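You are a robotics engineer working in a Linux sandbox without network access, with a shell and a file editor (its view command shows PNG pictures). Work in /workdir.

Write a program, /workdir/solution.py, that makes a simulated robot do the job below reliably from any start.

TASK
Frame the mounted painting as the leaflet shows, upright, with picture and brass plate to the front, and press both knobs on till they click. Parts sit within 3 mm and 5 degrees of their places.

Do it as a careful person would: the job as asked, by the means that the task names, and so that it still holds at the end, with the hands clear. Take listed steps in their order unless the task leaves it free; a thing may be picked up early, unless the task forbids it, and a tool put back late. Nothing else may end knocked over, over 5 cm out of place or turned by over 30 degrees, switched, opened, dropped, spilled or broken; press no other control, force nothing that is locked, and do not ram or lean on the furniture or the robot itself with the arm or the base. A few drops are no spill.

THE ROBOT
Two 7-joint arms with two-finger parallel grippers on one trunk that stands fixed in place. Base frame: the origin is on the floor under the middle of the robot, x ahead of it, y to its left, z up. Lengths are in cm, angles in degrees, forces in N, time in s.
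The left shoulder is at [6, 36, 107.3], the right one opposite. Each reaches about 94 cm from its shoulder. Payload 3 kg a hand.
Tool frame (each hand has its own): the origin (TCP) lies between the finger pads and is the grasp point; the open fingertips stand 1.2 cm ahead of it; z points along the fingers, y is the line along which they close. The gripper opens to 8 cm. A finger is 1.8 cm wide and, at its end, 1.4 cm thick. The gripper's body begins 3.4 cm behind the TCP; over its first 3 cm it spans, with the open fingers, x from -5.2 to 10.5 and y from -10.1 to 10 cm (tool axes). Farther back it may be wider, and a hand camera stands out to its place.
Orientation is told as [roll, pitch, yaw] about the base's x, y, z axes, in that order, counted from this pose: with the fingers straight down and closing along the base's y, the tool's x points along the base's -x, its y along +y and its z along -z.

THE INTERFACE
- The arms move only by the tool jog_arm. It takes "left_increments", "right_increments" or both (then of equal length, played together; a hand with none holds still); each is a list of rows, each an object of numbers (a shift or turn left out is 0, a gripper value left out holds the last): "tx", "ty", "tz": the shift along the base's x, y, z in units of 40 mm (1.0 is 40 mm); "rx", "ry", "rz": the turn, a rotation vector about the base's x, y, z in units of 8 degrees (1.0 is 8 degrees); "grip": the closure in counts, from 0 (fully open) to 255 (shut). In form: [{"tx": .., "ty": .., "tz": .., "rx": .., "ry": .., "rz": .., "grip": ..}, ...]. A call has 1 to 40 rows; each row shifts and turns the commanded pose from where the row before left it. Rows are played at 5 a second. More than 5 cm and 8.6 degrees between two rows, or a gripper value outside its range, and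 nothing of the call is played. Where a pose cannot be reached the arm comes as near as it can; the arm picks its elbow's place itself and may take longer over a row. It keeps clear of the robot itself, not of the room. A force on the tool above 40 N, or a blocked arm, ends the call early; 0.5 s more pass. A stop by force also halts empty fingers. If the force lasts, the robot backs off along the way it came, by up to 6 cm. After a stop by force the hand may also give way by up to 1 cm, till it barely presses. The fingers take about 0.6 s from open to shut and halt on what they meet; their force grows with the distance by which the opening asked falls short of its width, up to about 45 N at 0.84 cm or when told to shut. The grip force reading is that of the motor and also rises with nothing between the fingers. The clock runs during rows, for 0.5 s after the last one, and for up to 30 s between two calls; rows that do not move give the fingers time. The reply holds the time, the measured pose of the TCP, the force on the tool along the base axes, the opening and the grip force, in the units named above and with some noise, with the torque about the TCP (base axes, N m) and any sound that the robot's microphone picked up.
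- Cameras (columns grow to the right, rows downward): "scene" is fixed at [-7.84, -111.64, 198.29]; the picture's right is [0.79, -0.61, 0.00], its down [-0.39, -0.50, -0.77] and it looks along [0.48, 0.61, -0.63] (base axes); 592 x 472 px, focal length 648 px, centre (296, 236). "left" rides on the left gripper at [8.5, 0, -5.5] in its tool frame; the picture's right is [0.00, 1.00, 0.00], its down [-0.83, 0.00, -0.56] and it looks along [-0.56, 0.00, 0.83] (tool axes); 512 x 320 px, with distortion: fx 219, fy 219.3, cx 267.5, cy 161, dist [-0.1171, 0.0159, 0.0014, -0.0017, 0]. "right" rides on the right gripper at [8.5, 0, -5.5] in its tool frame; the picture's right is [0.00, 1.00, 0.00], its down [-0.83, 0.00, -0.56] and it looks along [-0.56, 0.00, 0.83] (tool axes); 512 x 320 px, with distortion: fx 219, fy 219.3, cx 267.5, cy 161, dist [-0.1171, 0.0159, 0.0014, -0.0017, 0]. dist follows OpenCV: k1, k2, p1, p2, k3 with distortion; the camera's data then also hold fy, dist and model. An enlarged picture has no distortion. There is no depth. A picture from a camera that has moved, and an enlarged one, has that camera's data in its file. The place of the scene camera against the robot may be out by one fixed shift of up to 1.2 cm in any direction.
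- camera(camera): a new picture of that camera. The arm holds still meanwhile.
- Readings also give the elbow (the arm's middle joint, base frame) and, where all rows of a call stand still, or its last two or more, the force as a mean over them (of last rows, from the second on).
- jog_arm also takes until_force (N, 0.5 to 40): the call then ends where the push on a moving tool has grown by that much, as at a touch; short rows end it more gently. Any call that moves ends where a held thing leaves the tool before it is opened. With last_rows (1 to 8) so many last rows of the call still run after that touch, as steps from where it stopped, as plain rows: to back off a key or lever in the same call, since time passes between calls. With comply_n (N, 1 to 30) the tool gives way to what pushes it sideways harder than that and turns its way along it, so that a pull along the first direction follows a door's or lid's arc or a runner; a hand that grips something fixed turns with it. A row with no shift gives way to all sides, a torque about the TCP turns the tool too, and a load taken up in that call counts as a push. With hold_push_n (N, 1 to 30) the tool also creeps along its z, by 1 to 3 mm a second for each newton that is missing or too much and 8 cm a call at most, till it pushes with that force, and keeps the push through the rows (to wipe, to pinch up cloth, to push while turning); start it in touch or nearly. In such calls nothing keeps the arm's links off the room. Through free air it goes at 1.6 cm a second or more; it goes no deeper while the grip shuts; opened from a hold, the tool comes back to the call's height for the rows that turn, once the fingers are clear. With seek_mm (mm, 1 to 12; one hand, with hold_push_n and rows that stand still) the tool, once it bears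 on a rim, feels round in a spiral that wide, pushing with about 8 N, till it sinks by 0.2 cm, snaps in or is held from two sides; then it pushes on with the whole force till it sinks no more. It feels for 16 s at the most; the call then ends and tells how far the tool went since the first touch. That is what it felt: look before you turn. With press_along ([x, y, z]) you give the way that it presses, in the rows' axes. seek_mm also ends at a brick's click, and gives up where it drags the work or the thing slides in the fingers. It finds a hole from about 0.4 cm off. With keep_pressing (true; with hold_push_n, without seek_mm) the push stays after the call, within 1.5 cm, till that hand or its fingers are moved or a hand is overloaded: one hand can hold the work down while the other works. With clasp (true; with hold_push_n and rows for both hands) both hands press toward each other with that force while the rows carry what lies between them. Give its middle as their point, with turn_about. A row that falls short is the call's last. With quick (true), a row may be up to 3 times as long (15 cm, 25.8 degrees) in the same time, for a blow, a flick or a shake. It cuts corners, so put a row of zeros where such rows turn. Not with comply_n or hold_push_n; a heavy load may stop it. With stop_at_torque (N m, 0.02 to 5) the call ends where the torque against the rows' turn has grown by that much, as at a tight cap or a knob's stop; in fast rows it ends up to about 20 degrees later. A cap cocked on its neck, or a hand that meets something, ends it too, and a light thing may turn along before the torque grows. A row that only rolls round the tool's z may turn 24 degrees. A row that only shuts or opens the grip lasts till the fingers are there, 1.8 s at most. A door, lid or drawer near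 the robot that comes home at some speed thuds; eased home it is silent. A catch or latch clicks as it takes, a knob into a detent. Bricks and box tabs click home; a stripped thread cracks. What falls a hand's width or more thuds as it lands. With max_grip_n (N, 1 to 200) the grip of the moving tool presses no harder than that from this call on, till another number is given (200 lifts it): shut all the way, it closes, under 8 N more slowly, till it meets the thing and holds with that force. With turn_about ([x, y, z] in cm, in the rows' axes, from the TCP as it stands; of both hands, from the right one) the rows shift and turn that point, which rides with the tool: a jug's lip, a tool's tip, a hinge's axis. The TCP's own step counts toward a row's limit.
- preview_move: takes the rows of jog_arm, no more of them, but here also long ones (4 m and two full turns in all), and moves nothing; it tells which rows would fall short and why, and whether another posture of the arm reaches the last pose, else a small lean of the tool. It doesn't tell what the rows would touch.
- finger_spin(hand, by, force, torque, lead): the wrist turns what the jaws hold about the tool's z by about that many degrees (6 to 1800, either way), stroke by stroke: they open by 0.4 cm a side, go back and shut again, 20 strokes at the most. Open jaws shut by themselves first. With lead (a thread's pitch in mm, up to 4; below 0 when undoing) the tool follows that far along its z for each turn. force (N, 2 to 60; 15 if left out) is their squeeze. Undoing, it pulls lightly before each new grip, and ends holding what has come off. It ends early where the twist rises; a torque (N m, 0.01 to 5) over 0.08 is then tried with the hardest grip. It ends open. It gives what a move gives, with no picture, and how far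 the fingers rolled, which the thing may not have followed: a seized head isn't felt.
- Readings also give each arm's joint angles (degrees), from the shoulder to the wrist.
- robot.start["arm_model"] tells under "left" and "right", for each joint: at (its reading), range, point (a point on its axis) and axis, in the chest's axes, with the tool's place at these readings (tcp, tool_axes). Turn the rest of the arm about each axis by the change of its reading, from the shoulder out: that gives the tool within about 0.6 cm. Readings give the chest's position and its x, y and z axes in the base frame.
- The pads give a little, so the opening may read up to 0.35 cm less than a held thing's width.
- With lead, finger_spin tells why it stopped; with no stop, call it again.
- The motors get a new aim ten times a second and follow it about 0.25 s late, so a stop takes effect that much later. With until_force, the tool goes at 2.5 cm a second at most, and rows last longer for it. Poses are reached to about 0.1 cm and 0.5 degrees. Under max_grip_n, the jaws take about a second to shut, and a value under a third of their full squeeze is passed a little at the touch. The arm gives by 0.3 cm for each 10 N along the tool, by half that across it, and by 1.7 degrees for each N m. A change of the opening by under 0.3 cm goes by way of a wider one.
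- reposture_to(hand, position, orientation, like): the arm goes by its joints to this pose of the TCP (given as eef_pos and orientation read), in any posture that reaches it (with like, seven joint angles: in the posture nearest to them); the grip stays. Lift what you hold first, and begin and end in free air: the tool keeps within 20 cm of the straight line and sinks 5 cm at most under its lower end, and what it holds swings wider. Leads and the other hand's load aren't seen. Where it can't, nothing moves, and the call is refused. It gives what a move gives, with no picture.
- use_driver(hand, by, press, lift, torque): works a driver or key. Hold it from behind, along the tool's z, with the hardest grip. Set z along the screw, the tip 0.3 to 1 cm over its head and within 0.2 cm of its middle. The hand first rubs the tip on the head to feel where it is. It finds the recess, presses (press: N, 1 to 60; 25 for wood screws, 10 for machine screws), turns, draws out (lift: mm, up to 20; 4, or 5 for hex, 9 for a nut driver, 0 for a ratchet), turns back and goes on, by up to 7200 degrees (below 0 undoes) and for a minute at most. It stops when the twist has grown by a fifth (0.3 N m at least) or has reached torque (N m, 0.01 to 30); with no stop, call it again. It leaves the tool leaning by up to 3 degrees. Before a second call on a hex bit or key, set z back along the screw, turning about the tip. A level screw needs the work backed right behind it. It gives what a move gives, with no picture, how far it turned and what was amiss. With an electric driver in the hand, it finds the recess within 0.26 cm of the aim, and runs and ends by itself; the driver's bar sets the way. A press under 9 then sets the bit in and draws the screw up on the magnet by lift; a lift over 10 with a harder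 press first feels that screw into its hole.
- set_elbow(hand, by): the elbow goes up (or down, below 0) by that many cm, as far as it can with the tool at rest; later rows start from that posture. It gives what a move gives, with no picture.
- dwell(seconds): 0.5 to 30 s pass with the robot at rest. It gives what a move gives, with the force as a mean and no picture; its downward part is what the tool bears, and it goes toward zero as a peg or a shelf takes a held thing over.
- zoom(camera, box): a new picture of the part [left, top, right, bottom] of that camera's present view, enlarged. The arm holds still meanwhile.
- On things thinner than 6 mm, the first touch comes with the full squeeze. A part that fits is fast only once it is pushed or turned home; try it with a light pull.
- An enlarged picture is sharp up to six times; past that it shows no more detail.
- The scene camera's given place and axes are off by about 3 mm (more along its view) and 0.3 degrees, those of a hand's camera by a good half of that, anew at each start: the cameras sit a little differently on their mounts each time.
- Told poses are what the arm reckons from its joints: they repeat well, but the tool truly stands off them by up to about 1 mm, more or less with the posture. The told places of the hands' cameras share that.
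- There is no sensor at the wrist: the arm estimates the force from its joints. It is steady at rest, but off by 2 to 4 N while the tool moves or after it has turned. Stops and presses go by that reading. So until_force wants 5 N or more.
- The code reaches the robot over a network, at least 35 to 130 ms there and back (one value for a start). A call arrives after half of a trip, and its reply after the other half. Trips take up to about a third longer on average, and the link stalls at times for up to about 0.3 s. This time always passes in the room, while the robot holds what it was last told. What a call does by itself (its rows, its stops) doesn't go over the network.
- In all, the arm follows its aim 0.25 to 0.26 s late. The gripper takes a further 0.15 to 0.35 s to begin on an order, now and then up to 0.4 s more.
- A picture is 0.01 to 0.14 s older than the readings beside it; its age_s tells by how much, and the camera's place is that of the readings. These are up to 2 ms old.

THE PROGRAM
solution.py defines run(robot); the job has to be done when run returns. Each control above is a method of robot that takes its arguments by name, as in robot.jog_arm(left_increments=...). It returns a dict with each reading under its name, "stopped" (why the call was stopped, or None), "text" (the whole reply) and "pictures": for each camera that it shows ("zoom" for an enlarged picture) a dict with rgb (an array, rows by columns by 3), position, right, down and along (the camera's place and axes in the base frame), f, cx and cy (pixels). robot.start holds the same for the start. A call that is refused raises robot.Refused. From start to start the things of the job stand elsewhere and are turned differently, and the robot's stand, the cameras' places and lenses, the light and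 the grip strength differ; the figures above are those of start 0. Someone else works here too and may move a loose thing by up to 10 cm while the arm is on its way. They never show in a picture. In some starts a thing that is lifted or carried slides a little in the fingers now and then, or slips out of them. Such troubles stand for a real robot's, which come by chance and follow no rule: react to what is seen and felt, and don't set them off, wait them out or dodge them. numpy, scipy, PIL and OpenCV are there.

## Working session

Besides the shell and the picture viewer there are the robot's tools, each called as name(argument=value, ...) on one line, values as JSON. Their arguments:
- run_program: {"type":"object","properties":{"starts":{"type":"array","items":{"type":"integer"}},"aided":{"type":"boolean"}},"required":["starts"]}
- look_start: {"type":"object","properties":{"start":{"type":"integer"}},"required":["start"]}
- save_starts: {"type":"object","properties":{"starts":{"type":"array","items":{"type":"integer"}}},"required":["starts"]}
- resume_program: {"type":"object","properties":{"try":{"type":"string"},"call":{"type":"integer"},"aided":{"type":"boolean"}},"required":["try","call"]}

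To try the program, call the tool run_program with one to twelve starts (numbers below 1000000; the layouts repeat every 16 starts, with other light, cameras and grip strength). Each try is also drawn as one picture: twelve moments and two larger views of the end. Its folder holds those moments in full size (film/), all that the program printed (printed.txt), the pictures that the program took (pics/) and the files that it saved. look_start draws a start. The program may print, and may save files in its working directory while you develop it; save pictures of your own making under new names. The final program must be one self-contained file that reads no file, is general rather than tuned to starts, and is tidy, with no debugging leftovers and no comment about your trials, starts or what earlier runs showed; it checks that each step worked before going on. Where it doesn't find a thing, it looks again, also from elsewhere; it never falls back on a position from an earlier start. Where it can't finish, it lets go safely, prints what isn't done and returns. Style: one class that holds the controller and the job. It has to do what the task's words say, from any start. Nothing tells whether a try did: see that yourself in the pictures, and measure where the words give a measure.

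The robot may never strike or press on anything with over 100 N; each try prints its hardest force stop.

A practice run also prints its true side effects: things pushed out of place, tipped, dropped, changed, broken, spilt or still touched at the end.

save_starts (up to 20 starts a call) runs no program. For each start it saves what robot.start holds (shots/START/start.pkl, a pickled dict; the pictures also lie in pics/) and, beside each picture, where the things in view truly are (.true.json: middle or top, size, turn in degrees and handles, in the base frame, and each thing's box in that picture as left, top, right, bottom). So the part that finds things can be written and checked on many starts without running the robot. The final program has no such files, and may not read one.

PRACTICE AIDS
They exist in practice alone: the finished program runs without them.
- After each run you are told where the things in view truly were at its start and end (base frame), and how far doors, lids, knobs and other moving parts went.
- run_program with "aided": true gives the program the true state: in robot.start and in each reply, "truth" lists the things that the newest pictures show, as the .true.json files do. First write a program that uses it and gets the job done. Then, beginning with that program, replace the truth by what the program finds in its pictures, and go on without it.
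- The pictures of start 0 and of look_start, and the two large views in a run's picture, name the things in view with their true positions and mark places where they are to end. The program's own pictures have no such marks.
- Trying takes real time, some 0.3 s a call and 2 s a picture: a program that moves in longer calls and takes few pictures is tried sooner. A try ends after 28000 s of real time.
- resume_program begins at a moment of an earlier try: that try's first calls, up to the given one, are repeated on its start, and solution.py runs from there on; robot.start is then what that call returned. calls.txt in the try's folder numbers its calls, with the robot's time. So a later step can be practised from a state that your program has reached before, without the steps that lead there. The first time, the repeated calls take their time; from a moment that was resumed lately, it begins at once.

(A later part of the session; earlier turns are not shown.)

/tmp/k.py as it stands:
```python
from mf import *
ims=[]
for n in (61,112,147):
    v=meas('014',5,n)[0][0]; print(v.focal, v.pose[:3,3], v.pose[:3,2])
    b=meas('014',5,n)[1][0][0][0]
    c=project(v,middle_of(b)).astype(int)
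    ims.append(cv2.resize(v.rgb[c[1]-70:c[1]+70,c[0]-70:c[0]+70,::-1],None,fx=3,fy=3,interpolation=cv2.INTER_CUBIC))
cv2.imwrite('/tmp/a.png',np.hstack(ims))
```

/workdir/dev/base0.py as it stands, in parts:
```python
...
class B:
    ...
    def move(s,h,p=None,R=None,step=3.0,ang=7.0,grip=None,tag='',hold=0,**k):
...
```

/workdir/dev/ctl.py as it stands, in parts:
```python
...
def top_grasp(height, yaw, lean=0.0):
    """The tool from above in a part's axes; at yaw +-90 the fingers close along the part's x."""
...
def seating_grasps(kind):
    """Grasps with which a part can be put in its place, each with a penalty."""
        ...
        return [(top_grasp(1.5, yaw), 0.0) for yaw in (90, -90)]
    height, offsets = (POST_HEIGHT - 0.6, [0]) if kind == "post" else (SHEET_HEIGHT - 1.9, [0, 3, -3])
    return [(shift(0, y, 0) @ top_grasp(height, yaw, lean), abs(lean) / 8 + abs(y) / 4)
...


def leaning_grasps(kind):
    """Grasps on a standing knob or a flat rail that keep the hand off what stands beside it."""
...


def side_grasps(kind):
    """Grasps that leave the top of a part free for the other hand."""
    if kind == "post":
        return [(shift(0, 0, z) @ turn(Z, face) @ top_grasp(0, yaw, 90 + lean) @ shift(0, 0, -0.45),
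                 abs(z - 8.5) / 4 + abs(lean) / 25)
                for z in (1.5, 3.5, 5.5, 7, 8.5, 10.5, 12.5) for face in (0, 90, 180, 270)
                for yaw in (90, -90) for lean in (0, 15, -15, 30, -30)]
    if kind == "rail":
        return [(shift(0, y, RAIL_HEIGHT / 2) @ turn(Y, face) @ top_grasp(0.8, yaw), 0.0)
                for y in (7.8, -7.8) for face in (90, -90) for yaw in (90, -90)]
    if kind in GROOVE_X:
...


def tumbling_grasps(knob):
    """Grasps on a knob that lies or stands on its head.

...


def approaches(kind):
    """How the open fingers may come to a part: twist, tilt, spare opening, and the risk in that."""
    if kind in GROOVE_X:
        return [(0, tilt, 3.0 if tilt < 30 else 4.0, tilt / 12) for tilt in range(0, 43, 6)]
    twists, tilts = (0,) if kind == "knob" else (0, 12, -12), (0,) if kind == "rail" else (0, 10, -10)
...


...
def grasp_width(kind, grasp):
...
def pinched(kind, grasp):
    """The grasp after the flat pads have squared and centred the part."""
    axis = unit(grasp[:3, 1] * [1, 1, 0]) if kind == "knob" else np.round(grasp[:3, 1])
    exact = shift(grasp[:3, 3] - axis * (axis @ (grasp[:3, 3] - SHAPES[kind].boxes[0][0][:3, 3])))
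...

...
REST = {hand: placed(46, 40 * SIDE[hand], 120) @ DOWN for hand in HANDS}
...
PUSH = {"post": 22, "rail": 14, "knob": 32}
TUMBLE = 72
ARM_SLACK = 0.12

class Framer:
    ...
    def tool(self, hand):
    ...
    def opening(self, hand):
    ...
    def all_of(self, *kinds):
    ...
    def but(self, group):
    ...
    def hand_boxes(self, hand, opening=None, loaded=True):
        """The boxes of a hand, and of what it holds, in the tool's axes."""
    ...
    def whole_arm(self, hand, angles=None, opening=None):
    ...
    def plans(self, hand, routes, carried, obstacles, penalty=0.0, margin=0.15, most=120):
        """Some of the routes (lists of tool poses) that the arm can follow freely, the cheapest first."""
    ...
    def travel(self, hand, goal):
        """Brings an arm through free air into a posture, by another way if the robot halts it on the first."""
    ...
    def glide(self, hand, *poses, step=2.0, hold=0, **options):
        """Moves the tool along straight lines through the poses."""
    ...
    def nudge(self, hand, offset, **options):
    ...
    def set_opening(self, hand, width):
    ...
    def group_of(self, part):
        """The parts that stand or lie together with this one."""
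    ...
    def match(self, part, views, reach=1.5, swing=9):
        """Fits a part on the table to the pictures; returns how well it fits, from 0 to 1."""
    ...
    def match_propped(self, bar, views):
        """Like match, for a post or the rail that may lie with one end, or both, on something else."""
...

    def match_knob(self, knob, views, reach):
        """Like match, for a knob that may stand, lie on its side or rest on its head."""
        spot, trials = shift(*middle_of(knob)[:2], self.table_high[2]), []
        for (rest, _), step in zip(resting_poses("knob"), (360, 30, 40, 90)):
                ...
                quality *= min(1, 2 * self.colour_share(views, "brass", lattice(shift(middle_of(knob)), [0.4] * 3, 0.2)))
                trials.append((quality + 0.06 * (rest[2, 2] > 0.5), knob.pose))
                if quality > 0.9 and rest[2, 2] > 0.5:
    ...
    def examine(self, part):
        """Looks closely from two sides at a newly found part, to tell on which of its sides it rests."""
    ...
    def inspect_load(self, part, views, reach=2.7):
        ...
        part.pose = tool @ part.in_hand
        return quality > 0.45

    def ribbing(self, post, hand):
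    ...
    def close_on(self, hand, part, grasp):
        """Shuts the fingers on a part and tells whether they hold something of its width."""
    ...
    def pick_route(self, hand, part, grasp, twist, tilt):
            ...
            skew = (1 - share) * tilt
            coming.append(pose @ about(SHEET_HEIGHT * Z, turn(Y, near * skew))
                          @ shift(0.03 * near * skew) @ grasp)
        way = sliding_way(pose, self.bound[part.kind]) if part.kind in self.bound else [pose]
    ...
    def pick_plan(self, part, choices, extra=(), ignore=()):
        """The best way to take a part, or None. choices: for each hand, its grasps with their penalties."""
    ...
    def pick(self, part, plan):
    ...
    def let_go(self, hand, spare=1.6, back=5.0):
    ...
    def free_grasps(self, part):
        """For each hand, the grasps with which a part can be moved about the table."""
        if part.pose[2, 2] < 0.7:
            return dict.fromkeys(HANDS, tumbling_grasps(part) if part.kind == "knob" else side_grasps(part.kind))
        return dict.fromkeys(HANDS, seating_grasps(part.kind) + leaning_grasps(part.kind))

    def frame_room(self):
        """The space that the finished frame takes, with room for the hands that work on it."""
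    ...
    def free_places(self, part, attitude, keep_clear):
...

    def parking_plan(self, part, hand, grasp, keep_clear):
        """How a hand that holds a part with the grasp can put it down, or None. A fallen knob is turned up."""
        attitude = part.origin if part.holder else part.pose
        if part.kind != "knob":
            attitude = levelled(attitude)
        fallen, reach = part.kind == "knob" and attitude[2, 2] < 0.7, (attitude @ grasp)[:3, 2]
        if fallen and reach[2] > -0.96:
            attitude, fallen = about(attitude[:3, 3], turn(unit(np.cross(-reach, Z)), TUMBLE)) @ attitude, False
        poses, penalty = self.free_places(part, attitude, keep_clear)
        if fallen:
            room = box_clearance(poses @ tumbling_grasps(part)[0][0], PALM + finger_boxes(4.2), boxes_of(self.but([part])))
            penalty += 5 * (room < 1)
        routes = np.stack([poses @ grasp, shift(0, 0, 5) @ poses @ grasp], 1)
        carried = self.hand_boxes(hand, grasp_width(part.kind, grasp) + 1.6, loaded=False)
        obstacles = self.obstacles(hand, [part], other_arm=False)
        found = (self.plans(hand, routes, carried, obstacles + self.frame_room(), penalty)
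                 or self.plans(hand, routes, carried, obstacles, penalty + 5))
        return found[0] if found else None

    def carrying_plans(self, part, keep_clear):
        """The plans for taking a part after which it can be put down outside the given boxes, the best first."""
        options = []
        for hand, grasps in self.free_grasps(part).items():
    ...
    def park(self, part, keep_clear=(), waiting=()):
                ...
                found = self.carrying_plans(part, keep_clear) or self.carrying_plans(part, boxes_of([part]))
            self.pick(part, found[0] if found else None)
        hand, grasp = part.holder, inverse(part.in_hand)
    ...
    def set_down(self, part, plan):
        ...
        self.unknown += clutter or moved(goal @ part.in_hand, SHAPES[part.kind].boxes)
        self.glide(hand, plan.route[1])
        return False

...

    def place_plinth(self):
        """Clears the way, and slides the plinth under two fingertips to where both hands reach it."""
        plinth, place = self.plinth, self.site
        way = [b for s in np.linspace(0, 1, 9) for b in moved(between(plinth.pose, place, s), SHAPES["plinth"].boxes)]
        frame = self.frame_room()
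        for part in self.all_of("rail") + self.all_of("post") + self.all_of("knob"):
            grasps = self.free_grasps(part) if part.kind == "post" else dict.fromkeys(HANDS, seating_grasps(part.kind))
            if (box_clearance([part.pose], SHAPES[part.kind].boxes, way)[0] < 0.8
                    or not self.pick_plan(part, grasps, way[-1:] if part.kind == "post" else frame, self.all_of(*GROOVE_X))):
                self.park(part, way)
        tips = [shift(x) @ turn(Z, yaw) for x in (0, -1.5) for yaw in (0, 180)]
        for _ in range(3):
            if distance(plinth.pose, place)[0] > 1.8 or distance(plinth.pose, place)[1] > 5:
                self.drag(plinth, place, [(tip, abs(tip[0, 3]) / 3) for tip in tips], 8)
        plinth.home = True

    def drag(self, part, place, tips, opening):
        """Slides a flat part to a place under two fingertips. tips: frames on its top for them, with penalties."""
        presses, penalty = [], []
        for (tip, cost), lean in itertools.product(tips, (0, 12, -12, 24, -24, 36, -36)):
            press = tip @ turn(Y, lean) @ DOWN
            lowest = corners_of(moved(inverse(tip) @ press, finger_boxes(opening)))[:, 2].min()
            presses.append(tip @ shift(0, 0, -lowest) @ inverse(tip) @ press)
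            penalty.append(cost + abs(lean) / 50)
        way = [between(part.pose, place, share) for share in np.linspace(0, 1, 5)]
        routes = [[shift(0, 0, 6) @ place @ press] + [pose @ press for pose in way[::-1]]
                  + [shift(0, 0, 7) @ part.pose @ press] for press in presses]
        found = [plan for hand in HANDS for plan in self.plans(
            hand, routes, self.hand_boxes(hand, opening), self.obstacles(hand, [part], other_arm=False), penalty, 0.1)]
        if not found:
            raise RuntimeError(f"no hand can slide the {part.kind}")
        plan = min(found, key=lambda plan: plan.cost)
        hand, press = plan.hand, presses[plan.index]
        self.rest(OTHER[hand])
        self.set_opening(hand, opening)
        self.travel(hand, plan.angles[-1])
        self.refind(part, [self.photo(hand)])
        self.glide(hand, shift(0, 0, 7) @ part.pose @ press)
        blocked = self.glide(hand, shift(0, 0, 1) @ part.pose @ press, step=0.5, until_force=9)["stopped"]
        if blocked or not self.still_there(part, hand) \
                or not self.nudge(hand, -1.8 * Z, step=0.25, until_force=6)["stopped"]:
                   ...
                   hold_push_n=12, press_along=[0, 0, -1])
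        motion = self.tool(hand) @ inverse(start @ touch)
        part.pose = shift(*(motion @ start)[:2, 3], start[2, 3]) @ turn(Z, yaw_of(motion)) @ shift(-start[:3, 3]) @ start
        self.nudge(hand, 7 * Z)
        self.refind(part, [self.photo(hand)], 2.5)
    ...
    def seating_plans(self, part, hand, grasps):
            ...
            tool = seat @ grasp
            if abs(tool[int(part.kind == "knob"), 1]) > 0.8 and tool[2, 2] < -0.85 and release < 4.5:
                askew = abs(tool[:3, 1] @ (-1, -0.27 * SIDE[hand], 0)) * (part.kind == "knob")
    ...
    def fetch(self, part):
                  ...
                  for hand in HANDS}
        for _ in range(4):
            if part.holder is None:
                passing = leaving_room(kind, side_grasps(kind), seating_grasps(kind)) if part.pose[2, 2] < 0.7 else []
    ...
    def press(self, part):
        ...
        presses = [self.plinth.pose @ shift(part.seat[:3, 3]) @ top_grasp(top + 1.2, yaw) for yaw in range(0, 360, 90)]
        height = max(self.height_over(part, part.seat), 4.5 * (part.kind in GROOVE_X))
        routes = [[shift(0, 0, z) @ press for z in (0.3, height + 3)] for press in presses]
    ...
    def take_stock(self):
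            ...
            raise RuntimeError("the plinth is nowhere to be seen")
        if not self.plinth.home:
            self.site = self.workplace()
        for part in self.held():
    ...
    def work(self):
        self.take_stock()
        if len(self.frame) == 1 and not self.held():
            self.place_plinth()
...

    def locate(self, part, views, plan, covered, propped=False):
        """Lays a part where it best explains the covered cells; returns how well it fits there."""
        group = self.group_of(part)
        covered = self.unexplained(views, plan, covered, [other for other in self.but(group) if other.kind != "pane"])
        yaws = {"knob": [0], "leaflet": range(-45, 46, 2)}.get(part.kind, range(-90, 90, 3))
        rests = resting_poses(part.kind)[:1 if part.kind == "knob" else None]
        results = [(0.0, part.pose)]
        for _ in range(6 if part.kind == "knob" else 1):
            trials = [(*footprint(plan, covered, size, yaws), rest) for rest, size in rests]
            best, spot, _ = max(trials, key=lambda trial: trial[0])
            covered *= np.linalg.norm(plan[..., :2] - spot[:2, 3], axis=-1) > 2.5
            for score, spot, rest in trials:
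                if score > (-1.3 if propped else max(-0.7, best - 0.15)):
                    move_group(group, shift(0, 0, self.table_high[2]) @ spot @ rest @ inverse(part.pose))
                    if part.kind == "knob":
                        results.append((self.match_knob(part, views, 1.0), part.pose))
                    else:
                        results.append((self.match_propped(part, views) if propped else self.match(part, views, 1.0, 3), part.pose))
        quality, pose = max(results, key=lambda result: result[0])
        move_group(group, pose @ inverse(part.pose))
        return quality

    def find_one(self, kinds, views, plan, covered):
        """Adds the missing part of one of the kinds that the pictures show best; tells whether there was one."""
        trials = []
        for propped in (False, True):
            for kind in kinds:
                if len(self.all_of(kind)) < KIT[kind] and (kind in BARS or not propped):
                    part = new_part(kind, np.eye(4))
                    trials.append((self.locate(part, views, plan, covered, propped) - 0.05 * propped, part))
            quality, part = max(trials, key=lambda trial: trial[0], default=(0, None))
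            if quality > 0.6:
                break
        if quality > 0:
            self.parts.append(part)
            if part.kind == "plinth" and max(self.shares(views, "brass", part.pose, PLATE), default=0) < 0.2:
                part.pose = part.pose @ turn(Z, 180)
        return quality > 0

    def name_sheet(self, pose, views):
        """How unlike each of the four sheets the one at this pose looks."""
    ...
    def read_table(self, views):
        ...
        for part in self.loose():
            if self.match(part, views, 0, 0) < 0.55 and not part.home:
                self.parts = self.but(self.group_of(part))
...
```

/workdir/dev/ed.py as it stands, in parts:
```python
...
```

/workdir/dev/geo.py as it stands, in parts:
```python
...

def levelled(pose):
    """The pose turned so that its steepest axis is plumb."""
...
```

```bash
cd /workdir/dev; export OMP_NUM_THREADS=1 OPENBLAS_NUM_THREADS=1
python3 - <<'E'
from ed import *
s=rd('ctl.py')
# deep sheet grasp
s=span(s,'    height, offsets = (POST_HEIGHT - 0.6, [0])','def leaning_grasps','''    if kind == "post":
        return [(top_grasp(POST_HEIGHT - 0.6, yaw, lean), abs(lean) / 8) for yaw in (90, -90) for lean in (0, 12, -12)]
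    holds = ((2.25 if kind == "mount" else 2.7, 0, 0.0), (1.9, 0, 1.5), (1.9, 12, 3.0), (1.9, -12, 3.0))
    return [(shift(0, y, 0) @ top_grasp(SHEET_HEIGHT - depth, yaw, lean), penalty + abs(y) / 4)
            for y in (0, 3, -3) for yaw in (90, -90) for depth, lean, penalty in holds]


''')
s=rep(s,'3.0 if tilt < 30 else 4.0, tilt / 12)','3.0 if tilt < 24 else 4.0 if tilt < 36 else 4.6, tilt / 12)')
s=rep(s,'''            coming.append(pose @ about(SHEET_HEIGHT * Z, turn(Y, near * skew))
                          @ shift(0.03 * near * skew) @ grasp)''','''            centring = np.tan(np.radians(near * skew)) * (SHEET_HEIGHT + 1.2 - grasp[2, 3]) / 2
            coming.append(pose @ about(SHEET_HEIGHT * Z, turn(Y, near * skew)) @ shift(centring) @ grasp)''')
s=rep(s,'release < 4.5:','release < 4.8:')
s=rep(s,'4.5 * (part.kind in GROOVE_X))','4.8 * (part.kind in GROOVE_X))')
# knob grasps
s=span(s,'def tumbling_grasps','def approaches','''def knob_grasps(knob, yaws, ways):
    """Grasps on a knob however it rests. ways: how far off and above its middle, lean, roll and penalty."""
    return [(inverse(knob.pose) @ placed(*middle_of(knob), yaw) @ shift(off, 0, above) @ turn(Y, lean)
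             @ turn(Z, roll) @ DOWN, penalty) for yaw in yaws for off, above, lean, roll, penalty in ways]


def tumbling_grasps(knob):
    """Leaning grasps on a fallen knob, such that leaning the other way turns its head up."""
    head = knob.pose[:3, 2]
    yaws = range(0, 360, 30) if head[2] < -0.85 else [np.degrees(np.arctan2(head[1], head[0]))]
    return knob_grasps(knob, yaws, [(0.5, 0.76, 24, 180, 0), (0.55, 0.85, 48, 0, 0)])


def rescuing_grasps(knob):
    """Grasps that only serve to bring a knob from a tight place to where there is room."""
    head = knob.pose[:3, 2]
    yaws = np.degrees(np.arctan2(head[1], head[0])) + (np.arange(0, 360, 15) if abs(head[2]) > 0.85 else np.array(
        [side + off for side in range(0, 360, 90) for off in (0, 12, -12)]))
    ways = ((0, 0.5, 0, 6), (0.2, 0.7, 25, 8), (0.35, 0.7, 45, 9), (0.3, 0.5, 65, 10), (0.65, 0.5, 65, 13))
    return [(grasp, penalty + 5 * abs(grasp[2, 1])) for roll in (0, 180)
            for grasp, penalty in knob_grasps(knob, yaws, [(*way[:3], roll, way[3]) for way in ways])]


''')
s=rep(s,'''    axis = unit(grasp[:3, 1] * [1, 1, 0]) if kind == "knob" else np.round(grasp[:3, 1])''',
'''    axis = unit(grasp[:3, 1] * [1, 1, 0]) if kind == "knob" and abs(grasp[2, 1]) < 0.9 else np.round(grasp[:3, 1])''')
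s=span(s,'''        if part.pose[2, 2] < 0.7:
            return dict.fromkeys(HANDS, tumbling''','    def frame_room','''        if part.pose[2, 2] > 0.7:
            grasps = seating_grasps(part.kind) + leaning_grasps(part.kind)
        else:
            grasps = tumbling_grasps(part) if part.kind == "knob" else side_grasps(part.kind)
        return dict.fromkeys(HANDS, grasps + (rescuing_grasps(part) if part.kind == "knob" else []))

''')
s=span(s,'''        fallen, reach = part.kind == "knob" and attitude[2, 2] < 0.7''','''        found = (self.plans(hand, routes, carried, obstacles + self.frame_room()''','''        fallen, reach = part.kind == "knob" and attitude[2, 2] < 0.7, (attitude @ grasp)[:3, 2]
        if fallen and reach[2] > -0.96:
            tumbled = about(attitude[:3, 3], turn(unit(np.cross(-reach, Z)), TUMBLE)) @ attitude
            if tumbled[2, 2] > attitude[2, 2] + 0.6 and (tumbled @ grasp)[2, 2] < -0.55:
                attitude, fallen = tumbled, False
        poses, penalty = self.free_places(part, attitude, keep_clear)
        carried = self.hand_boxes(hand, grasp_width(part.kind, grasp) + 1.6, loaded=False)
        obstacles = self.obstacles(hand, [part], other_arm=False)
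        if fallen:
            tumbles = [plan for tumble, _ in tumbling_grasps(part)[:2] for plan in self.plans(
                hand, (poses @ tumble)[:, None], carried, obstacles + self.frame_room(), penalty)]
            penalty = penalty + 8
            np.minimum.at(penalty, [plan.index for plan in tumbles], [plan.cost for plan in tumbles])
        routes = np.stack([poses @ grasp, shift(0, 0, 5) @ poses @ grasp], 1)
''')
# floor under a knob
s=rep(s,'''    def match_knob(self, knob, views, reach):
        """Like match, for a knob that may stand, lie on its side or rest on its head."""
        spot, trials = shift(*middle_of(knob)[:2], self.table_high[2]), []''','''    def ground(self, points):
        """The points moved up or down onto the table, or onto the flat part that lies there."""
        points = np.array(points)
        points[..., 2] = self.table_high[2]
        for part in self.all_of("plinth", "block", "rail"):
            if part.holder is None and not is_propped(part):
                middle, half = boxes_of([part])[0]
                over = (np.abs(apply(inverse(middle), points * [1, 1, 0] + middle[2, 3] * Z)) < half).all(-1)
                points[..., 2] = np.maximum(points[..., 2], over * (middle[2, 3] + np.abs(middle[2, :3]) @ half))
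        return points

    def match_knob(self, knob, views, reach):
        """Like match, for a knob that may stand, lie on its side or rest on its head."""
        spot, trials = shift(self.ground(middle_of(knob))), []''')
s=rep(s,'trials.append((quality + 0.06 * (rest[2, 2] > 0.5), knob.pose))','trials.append((quality * (1.07 if rest[2, 2] > 0.5 else 1), knob.pose))')
s=span(s,'    def locate(self','    def find_one','''    def locate(self, part, views, plan, covered, propped=False):
        """Lays a part where it best explains the covered cells; returns how well it fits there."""
        group, results = self.group_of(part), [(0.0, part.pose)]
        covered = self.unexplained(views, plan, covered, [other for other in self.but(group) if other.kind != "pane"])
        if part.kind == "knob":
            for spot in self.knob_spots(views, plan, covered):
                part.pose = shift(spot)
                results.append((self.match_knob(part, views, 1.0), part.pose))
                if results[-1][0] > 0.9:
                    break
        else:
            yaws = range(-45, 46, 2) if part.kind == "leaflet" else range(-90, 90, 3)
            trials = [(*footprint(plan, covered, size, yaws), rest) for rest, size in resting_poses(part.kind)]
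            for score, spot, rest in trials:
                if score > (-1.3 if propped else max(-0.7, max(trial[0] for trial in trials) - 0.15)):
                    move_group(group, shift(0, 0, self.table_high[2]) @ spot @ rest @ inverse(part.pose))
                    results.append((self.match_propped(part, views) if propped else self.match(part, views, 1.0, 3), part.pose))
        quality, pose = max(results, key=lambda result: result[0])
        move_group(group, pose @ inverse(part.pose))
        return quality

    def knob_spots(self, views, plan, covered):
        """Where a knob may be: at small covered patches of the table, or where brass shows on top of another part."""
        for _ in range(6):
            score, spot = footprint(plan, covered, np.array([1.5, 1.5]), [0])
            covered = covered * (np.linalg.norm(plan[..., :2] - spot[:2, 3], axis=-1) > 2.5)
            if score > -0.7:
                yield spot[:3, 3]
        spots = self.ground(plan)
        raised, brass = spots[..., 2] > self.table_high[2], np.zeros(covered.shape)
        points, witnesses = spots[raised] + KNOB_HEIGHT / 2 * Z, 0
        for view in views:
            values, shown = look_up(view, self.mask(view, "brass"), points)
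            shown &= ~hidden(view.pose[:3, 3], points, boxes_of(self.parts) + view.robot, 0.1)
            brass[raised] += values * shown
            witnesses += shown
        brass[raised] /= np.maximum(witnesses, 2)
        score = cv2.blur(brass, (5, 5)) - cv2.blur(brass, (17, 17))
        for _ in range(3):
            spot = spots.reshape(-1, 3)[score.argmax()]
            if score.max() > 0.25:
                yield spot
            score *= np.linalg.norm(spots - spot, axis=-1) > 2.5

''')
s=rep(s,'''        if quality > 0:
            self.parts.append(part)''','''        if quality > 0.2:
            self.parts.append(part)''')
s=rep(s,'        return quality > 0\n','        return quality > 0.2\n')
s=rep(s,'''            if self.match(part, views, 0, 0) < 0.55 and not part.home:''','''            if self.match(part, views, 0, 0) < 0.55 and not any(member.home for member in self.group_of(part)):''')
# the frame
s=rep(s,'''            self.pick(part, found[0] if found else None)''','''            if not found and len(self.frame) > 1:
                self.turn_frame_away(part)
            self.pick(part, found[0] if found else None)''')
s=span(s,'    def place_plinth(self):','    def drag(self','''    def place_plinth(self):
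        """Clears the way, and slides the plinth to where both hands reach it."""
        plinth, place = self.plinth, self.site
        way = [b for s in np.linspace(0, 1, 9) for b in moved(between(plinth.pose, place, s), SHAPES["plinth"].boxes)]
        frame, gone = self.frame_room(), self.frame + self.all_of(*GROOVE_X)
        for part in [part for part in self.all_of("rail") + self.all_of("post") + self.all_of("knob") if part.seat is None]:
            grasps = self.free_grasps(part) if part.kind == "post" else dict.fromkeys(HANDS, seating_grasps(part.kind))
            if (box_clearance([part.pose], SHAPES[part.kind].boxes, way)[0] < 0.8
                    or not self.pick_plan(part, grasps, way[-1:] if part.kind == "post" else frame, gone)):
                self.park(part, way)
        for _ in range(3):
            if distance(plinth.pose, place)[0] > 1.8 or distance(plinth.pose, place)[1] > 5:
                if len(self.frame) == 1:
                    self.drag(plinth, place, [(shift(x) @ turn(Z, yaw), abs(x) / 3) for x in (0, -1.5) for yaw in (0, 180)], 8)
                elif not self.slide_frame(place, self.frame):
                    raise RuntimeError("no hand can slide the frame back")
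        plinth.home = True

    def turn_frame_away(self, part):
        """Slides the frame to where it lets a hand get at a part that has fallen behind it or onto the plinth."""
        if not self.pick_plan(part, self.free_grasps(part), ignore=self.frame):
            return
        start, riders = self.plinth.pose, [part] * bool(middle_of(part)[2] > self.plinth.pose[2, 3])
        group = self.frame + riders
        boxes, others = moved(inverse(start), boxes_of(self.frame)), boxes_of(self.but(group)) + self.unknown
        moves = itertools.product((0, 4, 8), range(-20, 21, 4), range(-90, 91, 30))
        for x, y, yaw in sorted(moves, key=lambda move: move[0] + abs(move[1]) + abs(move[2]) / 6):
            place = shift(x, y) @ start @ turn(Z, yaw)
            room = box_clearance([between(start, place, share) for share in np.linspace(0, 1, 12)], boxes, others)
            if room.min() > min(room[0] - 0.3, 0.8) and corners_of(moved(place, boxes))[:, 0].min() > self.table_low[0]:
                move_group(group, place @ inverse(start))
                plan = self.pick_plan(part, self.free_grasps(part))
                move_group(group, start @ inverse(place))
                if plan and self.slide_frame(place, group):
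                    raise RuntimeError(f"the frame stood in the way of the {part.kind}")

    def slide_frame(self, place, group):
        """Takes the frame by a post and slides it to a place; tells whether a hand could do that."""
        way = [between(self.plinth.pose, place, share) @ inverse(self.plinth.pose) for share in np.linspace(1, 0, 7)]
        holds = [(post, grasp, penalty) for post in self.all_of("post") if post.seat is not None
                 for grasp, penalty in side_grasps("post") if grasp[1, 2] > 0.8]
        routes = [[way[0] @ post.pose @ grasp @ shift(0, 0, -6)] + [motion @ post.pose @ grasp for motion in way]
                  + [post.pose @ grasp @ shift(0, 0, -6)] for post, grasp, _ in holds]
        found = [plan for hand in HANDS for plan in self.plans(
            hand, routes, self.hand_boxes(hand, 6), self.obstacles(hand, group, other_arm=False), [hold[2] for hold in holds])
            if all(box_clearance([motion], boxes_of(group), self.whole_arm(hand, angles, 6))[0] > 0.3
                   for motion, angles in zip(way, plan.angles[1:]))]
        if not found:
            return False
        plan = min(found, key=lambda plan: plan.cost)
        hand, (post, grasp, _) = plan.hand, holds[plan.index]
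        self.rest(OTHER[hand])
        self.set_opening(hand, 6)
        self.travel(hand, plan.angles[-1])
        held = not self.glide(hand, plan.route[-2], step=0.5, until_force=7)["stopped"] and self.close_on(hand, post, grasp)
        if held:
            start, self.plinth.home = self.tool(hand), False
            self.glide(hand, *plan.route[-3:0:-1], step=0.6)
            move_group(group, self.tool(hand) @ inverse(start))
        self.let_go(hand, 6 - self.opening(hand), 6)
        self.examine(self.plinth)
        if not held:
            raise RuntimeError("the fingers missed the frame")
        return True

''')
s=rep(s,'''        if not self.plinth.home:
            self.site = self.workplace()''','''        if self.plinth.home and np.greater(distance(self.plinth.pose, self.site), (6, 12)).any():
            self.plinth.home = False
        if not self.plinth.home:
            self.site = self.workplace()''')
s=rep(s,'        if len(self.frame) == 1 and not self.held():','        if (len(self.frame) == 1 or not self.plinth.home) and not self.held():')
wr('ctl.py',s)
E
python3 k.py 023 51 559 566
```

```text
  locate knob (False,) 0.84 [67.5  -0.41 78.3 ] 24
15 [('knob', [72.1, -62.0, 76.1], 0, np.float64(0.93)), ('knob', [67.5, -0.4, 78.2], 0, np.float64(0.89))]
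clutter []
```

```bash
cd /workdir/dev; export OMP_NUM_THREADS=1 OPENBLAS_NUM_THREADS=1
python3 - <<'E'
from ed import *
s=rd('geo.py')
s=rep(s,'''def levelled(pose):''','''def slid(pose, motion):
    """The pose after as much of a motion as lies in the plane of the table."""
    return shift(*(motion @ pose)[:2, 3], pose[2, 3]) @ turn(Z, yaw_of(motion)) @ shift(-pose[:3, 3]) @ pose


def levelled(pose):''')
wr('geo.py',s)
s=rd('ctl.py')
s=span(s,'        motion = self.tool(hand) @ inverse(start @ touch)','        self.nudge(hand, 7 * Z)','''        part.pose = slid(start, self.tool(hand) @ inverse(start @ touch))
''')
s=rep(s,'move_group(group, self.tool(hand) @ inverse(start))','move_group(group, slid(self.plinth.pose, self.tool(hand) @ inverse(start)) @ inverse(self.plinth.pose))')
wr('ctl.py',s)
E
cat > k6.py <<'E'
from mf import *
class F(FakeFramer):
    def report(s,e): s.notes.append('!'+str(e)); s.nt+=1; assert s.nt<6
    def slide_frame(s,place,g):
        r=FakeFramer.slide_frame(s,place,g)
        if r: s.notes.append(f'frame->{place[:2,3].round()} {yaw_of(place):.0f}')
        return r
    def look_over(s): pass
cases=eval(sys.argv[1])
for x,y,tilt,yaw in cases:
    f=state('023',51,515); f.variety=0; f.__class__=F; f.notes=[]; f.verbose=False; f.nt=0
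    f.chain={h:arm_chain(f.robot.start,h) for h in HANDS}
    f.parts=f.but(f.all_of('knob'))
    o=new_part('knob',f.plinth.pose@placed(0,-SOCKET_Y,19.4)); o.seat=placed(0,-SOCKET_Y,19.4); o.home=True; f.parts.append(o)
    c=f.ground(apply(f.plinth.pose,[x,y,0]))
    k=new_part('knob',shift(c)@turn(Z,yaw)@resting_poses('knob')[tilt][0]); k.examined=True; f.parts.append(k)
    for h in HANDS: f.robot.q[h]=solve_postures(f.chain[h], REST[h][None], [np.r_[EASY_POSTURE[:6], 0]])[0][0]
    f.reading=f.robot.reply()
    t=time.process_time()
    try:
        while not f.attempt(f.work): pass
        print((x,y,tilt,yaw),'OK',round(time.process_time()-t),'; '.join(f.notes),flush=True)
    except AssertionError: print((x,y,tilt,yaw),'FAIL',round(time.process_time()-t),'; '.join(f.notes),flush=True)
E
python3 -c "import fake"
(timeout 550 python3 k6.py "[(3,6,0,0),(5.2,0,0,0),(7,3,1,30),(2.3,0,0,0),(-5.2,2,1,100),(12,0,1,200)]" > /tmp/o1.txt 2>&1 &) ; timeout 550 python3 k6.py "[(-3,2,0,0),(2.4,-2,1,90),(3,-7,1,0),(0,0,0,0),(5.1,-6,2,50),(-2.2,0,1,90)]" > /tmp/o2.txt 2>&1; sleep 20; cat /tmp/o1.txt /tmp/o2.txt | cut -c1-420
```

```text
   !! jog short right (7.2162648995434955, 10.447016658459638) [-52.71  85.51  -1.75  38.    46.09 115.8   45.13]
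(3, 6, 0, 0) FAIL 132 frame->[ 69. -18.] -61; !the frame stood in the way of the knob; frame->[ 69. -18.] -91; !the frame stood in the way of the knob; park knob [ 58. -72.]; !no hand can slide the frame back; !no hand can slide the frame back; !no hand can slide the frame back; !no hand can slide the frame back
(5.2, 0, 0, 0) OK 28 frame->[ 65. -18.] -1; !the frame stood in the way of the knob; park knob [66. 16.]; frame->[64. -6.] 0
(7, 3, 1, 30) OK 20 frame->[ 65. -18.] -1; !the frame stood in the way of the knob; park knob [66. 18.]; frame->[64. -6.] 0; park knob [66. 20.]
(-3, 2, 0, 0) OK 8 park knob [58. 10.]
(2.4, -2, 1, 90) FAIL 94 frame->[ 69. -18.] -61; !the frame stood in the way of the knob; !there is no room for the knob; !there is no room for the knob; !there is no room for the knob; !there is no room for the knob; !there is no room for the knob
(3, -7, 1, 0) OK 17 frame->[65. -6.] -31; !the frame stood in the way of the knob; park knob [ 72. -34.]; frame->[64. -6.] 0
(0, 0, 0, 0) OK 4 
(5.1, -6, 2, 50) FAIL 55 frame->[65. -6.] -31; !the frame stood in the way of the knob; park knob [ 72. -28.]; frame->[64. -6.] 0; park knob [ 72. -30.]; park knob [ 72. -32.]; park knob [ 72. -32.]; park knob [ 72. -32.]; !no hand can bring the knob to its place; park knob [ 72. -32.]; park knob [ 72. -32.]; park knob [ 72. -32.]; park knob [ 72. -32.]; !no hand can bring the knob to its place; park knob [ 70. -32.]
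```

```bash
cd /workdir/dev; export OMP_NUM_THREADS=1 OPENBLAS_NUM_THREADS=1
python3 - <<'E'
from ed import *
s=rd('ctl.py')
s=span(s,'    def parking_plan(self','    def carrying_plans','''    def parking_plan(self, part, hand, grasp, keep_clear):
        """How a hand that holds a part with the grasp can put it down, or None. A fallen knob is turned up."""
        found = part.origin if part.holder else part.pose
        carried = self.hand_boxes(hand, grasp_width(part.kind, grasp) + 1.6, loaded=False)
        obstacles = self.obstacles(hand, [part], other_arm=False)
        for attitude in knob_attitudes(found, grasp) if part.kind == "knob" else [levelled(found)]:
            poses, penalty = self.free_places(part, attitude, keep_clear)
            if part.kind == "knob" and attitude[2, 2] < STANDS:
                tumbles = [plan for tumble, _ in tumbling_grasps(new_part("knob", attitude))[:2] for plan in self.plans(
                    hand, (poses @ tumble)[:, None], carried, obstacles + self.frame_room(), penalty)]
                penalty = penalty + 8
                for plan in tumbles:
                    penalty[plan.index] = min(penalty[plan.index], plan.cost)
            tools = poses @ grasp
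            routes = np.stack([tools, tools @ shift(0, 0, -6.5), shift(0, 0, 5) @ tools], 1)
            plans = (self.plans(hand, routes, carried, obstacles + self.frame_room(), penalty)
                     or self.plans(hand, routes, carried, obstacles, penalty + 5))
            if plans:
                return plans[0]
        return None

''')
s=rep(s,'        self.glide(hand, plan.route[1])\n        return False','        self.glide(hand, plan.route[-1])\n        return False')
s=rep(s,'def approaches(kind):','''def knob_attitudes(pose, grasp):
    """Ways to tip a held knob for putting it down: best so that it stands, else so that it lies."""
    tipped = [pose @ grasp @ turn(Y, angle) @ inverse(grasp) for angle in (0, 24, -24, 48, -48, 72, -72)]
    return sorted([pose for pose in tipped if (pose @ grasp)[2, 2] < -0.6],
                  key=lambda pose: round(-pose[2, 2] if pose[2, 2] > STANDS else abs(pose[2, 2]), 2))[:4]


def approaches(kind):''')
s=rep(s,'TUMBLE = 72\n','STANDS = 0.88\n')
s=rep(s,'''                plan = self.pick_plan(part, self.free_grasps(part))
                move_group(group, start @ inverse(place))
                if plan and self.slide_frame''','''                found = self.carrying_plans(part, [])
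                move_group(group, start @ inverse(place))
                if found and self.slide_frame''')
s=rep(s,'''        for _ in range(3):
            if distance(plinth.pose, place)[0] > 1.8''','''        for _ in range(4):
            if distance(plinth.pose, place)[0] > 1.8''')
s=rep(s,'elif not self.slide_frame(place, self.frame):','elif not any(self.slide_frame(between(plinth.pose, place, share), self.frame) for share in (1, 0.6, 0.3)):')
wr('ctl.py',s)
E
grep -n TUMBLE ctl.py; python3 -c "import fake"
(timeout 550 python3 k6.py "[(3,6,0,0),(2.3,0,0,0),(-5.2,2,1,100),(12,0,1,200),(9,1,3,0)]" > /tmp/o1.txt 2>&1 &) ; timeout 550 python3 k6.py "[(2.4,-2,1,90),(5.1,-6,2,50),(-2.2,0,1,90),(2.8,7,1,180),(6,3,1,270)]" > /tmp/o2.txt 2>&1; sleep 20; cat /tmp/o1.txt /tmp/o2.txt | cut -c1-420
```

```text
(3, 6, 0, 0) FAIL 164 frame->[ 69. -18.] -61; !the frame stood in the way of the knob; frame->[ 69. -18.] -91; !the frame stood in the way of the knob; park knob [ 78. -28.]; !no hand can slide the frame back; park knob [ 78. -28.]; !no hand can slide the frame back; park knob [ 78. -30.]; !no hand can slide the frame back; park knob [ 78. -30.]; !no hand can slide the frame back
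(2.4, -2, 1, 90) OK 78 frame->[ 69. -18.] -61; !the frame stood in the way of the knob; park knob [ 66. -52.]; frame->[64. -6.] -0; park knob [ 68. -52.]
(5.1, -6, 2, 50) OK 30 frame->[65. -6.] -31; !the frame stood in the way of the knob; park knob [ 76. -34.]; frame->[64. -6.] 0; park knob [ 72. -34.]; park knob [ 84. -32.]; park knob [ 78. -36.]; park knob [ 76. -42.]; !no hand can bring the knob to its place; knob r (0, 10) y0 c6.3
```

```bash
cd /workdir/dev; ls; cat build.sh; wc -l geo.py ctl.py dbg.py; cat k6.py; cat fake.py
```

```text
base0.py
build.sh
ctl.py
ctl_v1.py
ctl_v2.py
ctl_v3.py
ctl_v4.py
ctl_v5.py
ctl_v6.py
ctl_v7.py
dbg.py
dbg_v5.py
dbg_v6.py
e1.py
e2.py
e3.py
e4.py
e_survey.py
ed.py
fake.py
fg.py
first.py
geo.py
geo_v2.py
geo_v3.py
geo_v4.py
geo_v5.py
geo_v6.py
geo_v7.py
grv.py
k.py
k2.py
k3.py
k4.py
k5.py
k6.py
lay0.pkl
lay1.pkl
lay10.pkl
lay11.pkl
lay12.pkl
lay13.pkl
lay14.pkl
lay15.pkl
lay2.pkl
lay3.pkl
lay4.pkl
lay5.pkl
lay6.pkl
lay7.pkl
lay8.pkl
lay9.pkl
lg
mf.py
ov.py
see1.py
see2.py
sv.py
t1.py
tl.py
tl2.py
why.py
why2.py
cd /workdir/dev; cat geo.py ctl.py $1 $2 > ../solution.py; python3 -m py_compile ../solution.py
   621 geo.py
  1604 ctl.py
   136 dbg.py
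  2361 total
from mf import *
class F(FakeFramer):
    def report(s,e): s.notes.append('!'+str(e)); s.nt+=1; assert s.nt<6
    def slide_frame(s,place,g):
        r=FakeFramer.slide_frame(s,place,g)
        if r: s.notes.append(f'frame->{place[:2,3].round()} {yaw_of(place):.0f}')
        return r
    def look_over(s): pass
cases=eval(sys.argv[1])
for x,y,tilt,yaw in cases:
    f=state('023',51,515); f.variety=0; f.__class__=F; f.notes=[]; f.verbose=False; f.nt=0
    f.chain={h:arm_chain(f.robot.start,h) for h in HANDS}
    f.parts=f.but(f.all_of('knob'))
    o=new_part('knob',f.plinth.pose@placed(0,-SOCKET_Y,19.4)); o.seat=placed(0,-SOCKET_Y,19.4); o.home=True; f.parts.append(o)
    c=f.ground(apply(f.plinth.pose,[x,y,0]))
    k=new_part('knob',shift(c)@turn(Z,yaw)@resting_poses('knob')[tilt][0]); k.examined=True; f.parts.append(k)
    for h in HANDS: f.robot.q[h]=solve_postures(f.chain[h], REST[h][None], [np.r_[EASY_POSTURE[:6], 0]])[0][0]
    f.reading=f.robot.reply()
    t=time.process_time()
    try:
        while not f.attempt(f.work): pass
        print((x,y,tilt,yaw),'OK',round(time.process_time()-t),'; '.join(f.notes),flush=True)
    except AssertionError: print((x,y,tilt,yaw),'FAIL',round(time.process_time()-t),'; '.join(f.notes),flush=True)
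import sys,pickle,json,time,traceback,importlib.util,warnings
warnings.filterwarnings('ignore')
import numpy as np
np.set_printoptions(precision=2, suppress=True, linewidth=200)
src=open('/workdir/dev/geo.py').read()+open('/workdir/dev/ctl.py').read()
import os
if not os.path.exists('/tmp/sol_fake.py') or open('/tmp/sol_fake.py').read()!=src: open('/tmp/sol_fake.py','w').write(src)
sys.path.insert(0,'/tmp')
from sol_fake import *
import sol_fake as S
TN={'frame plinth':'plinth','grooved post':'post','clear pane':'pane','window mount':'mount','mounted painting':'painting','backing board':'board','top rail':'rail','brass knob':'knob','slotted block':'block','framing leaflet':'leaflet'}
def truth(k):
    T={}
    for c in('scene','left','right'):
        d=json.load(open(f'/workdir/shots/{k}/pics/000_{c}.true.json'))
        for t in (d if isinstance(d,list) else d['things']):
            T[(TN.get(t['name']),)+tuple(t['centre'])]=t
    return T
def part_of(kind,c,yaw):
    P=placed(*c,yaw+90)
    P=P@{'plinth':shift(0,0,1.2),'post':turn(Y,90)@turn(Z,180)@shift(0,0,-9.2),'rail':shift(0,0,-.7),'knob':shift(0,0,-1.1),'block':shift(0,0,-1.3),'leaflet':shift(-7,0,-13.3)@turn(Y,25)}.get(kind,shift(0,0,-8.9))
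    return new_part(kind,P)
class Refused(Exception): pass
class FakeRobot:
    Refused=Refused
    def __init__(s,k):
        s.start=pickle.load(open(f'/workdir/shots/{k}/start.pkl','rb'))
        s.chain={h:arm_chain(s.start,h) for h in HANDS}
        s.q={h:np.array(s.start[h+'_joint angles']) for h in HANDS}; s.w={h:8.0 for h in HANDS}; s.n=0; s.next_width=0
    def tool(s,h): return forward(s.chain[h],s.q[h])[0,6]@s.chain[h].tool
    def reply(s,stopped=None):
        s.n+=1
        r={'stopped':stopped,'text':'','time':s.n}
        for h in HANDS:
            T=s.tool(h); r[h+'_eef_pos']=T[:3,3].tolist(); r[h+'_orientation']=Rotation.from_matrix((T@inverse(DOWN))[:3,:3]).as_euler('xyz',degrees=True).tolist()
            r[h+'_joint angles']=s.q[h].tolist(); r[h+'_grip_width']=s.w[h]; r[h+'_force']=[0,0,0]; r[h+'_ft_torque']=[0,0,0]
        return r
    def reposture_to(s,hand,position,orientation,like):
        s.q[hand]=np.array(like); return s.reply()
    def dwell(s,seconds): return s.reply()
    def jog_arm(s,**a):
        for h in HANDS:
            if h+'_increments' not in a: continue
            T=s.tool(h); rows=a[h+'_increments']
            for i,r in enumerate(rows):
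                p=T[:3,3]+4*np.array([r.get(k,0) for k in('tx','ty','tz')])
                T=turn(np.array([r.get(k,0) for k in('rx','ry','rz')]),8)@T; T[:3,3]=p
                if 'grip' in r: s.w[h]=max(8*(1-r['grip']/255),s.next_width if r['grip']==255 else 0)
                if i%3==2 or i==len(rows)-1:
                    q,ok=solve_postures(s.chain[h],T[None],[s.q[h]],6,0.0); s.q[h]=q[0]
            if distance(s.tool(h),T)[0]>0.5: print('   !! jog short',h,distance(s.tool(h),T),s.q[h])
        return s.reply('touch' if a.get('until_force')==6 and len(rows)==8 else None)
class FakeFramer(Framer):
    def photo(s,*a,**k): s.pics=getattr(s,'pics',0)+1; return None
    def measure(s,views,bodies,*a,**k): return [(1.0,100)]*len(bodies)
    def refind(s,*a,**k): pass
    def still_there(s,*a): return True
    def calibrate(s,*a): pass
    def clutter(s,*a): return []
    def shares(s,*a): return [1]
    def check_seat(s,p,h): s.clicked=True; return 1.0,0.0
    def find_grooves(s,p,h):
        if not hasattr(p,'fl'): p.fl=1; p.pose,p.in_hand=p.pose@turn(Z,180),p.in_hand@turn(Z,180)
    def inspect_load(s,*a,**k): return True
    def best_fit(s,*a,**k): return 1.0
    def close_on(s,hand,part,grasp):
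        s.robot.next_width=grasp_width(part.kind,grasp); return Framer.close_on(s,hand,part,grasp)
    def take_hold(s,hand,part):
        Framer.take_hold(s,hand,part); g=inverse(part.in_hand)
        if s.verbose: print('  hold',hand,part.kind,'at',g[:3,3],'z',g[:3,2],'tool',s.tool(hand)[:3,3],s.tool(hand)[:3,2],'q',s.angles(hand).round(),'cpu',round(time.process_time(),1))
    def slide_aside(s,p,k):
        a=p.pose; Framer.slide_aside(s,p,k); s.notes.append(f'slide {p.kind} {difference(a,p.pose)[0][:2].round()} {difference(a,p.pose)[1][2]:.0f}')
    def match(s,p,*a): return 1-distance(p.pose,s.was)[1]
    def examine(s,p): s.was=p.pose; Framer.examine(s,p); p.pose=s.was
    def park(s,p,*k):
        Framer.park(s,p,*k); s.notes.append(f'park {p.kind} {middle_of(p)[:2].round()}')
    def pick(s,p,plan):
        Framer.pick(s,p,plan)
        if any(plan.approach[1:]): s.notes.append(f'{p.kind} {plan.hand[0]} {plan.approach[1:]} y{plan.approach[0][1,3]:.0f} c{plan.cost:.1f}')
    def report(s,e): raise e
    def survey(s):
        if s.parts: return
        s.parts=pickle.load(open(f'/workdir/dev/lay{s.k}.pkl','rb')); s.table_low[:2]=54.3,-76.5
        for p in s.parts: p.home=p.examined=False
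def make(k,verbose=True):
    f=FakeFramer(FakeRobot(k)); f.k=k; f.notes=[]; f.verbose=verbose; return f
if __name__=='__main__':
    for k in map(int,sys.argv[1:]):
        f=make(k,len(sys.argv)<4); t=time.process_time()
        try: f.run(); print(k,'OK',f.robot.n,'calls',f.pics,'pics',round(time.process_time()-t),'s','; '.join(f.notes))
        except RuntimeError as e: print(k,'FAIL',e,[x.name for x in traceback.extract_tb(e.__traceback__)][2:],round(time.process_time()-t),'s','; '.join(f.notes))
```

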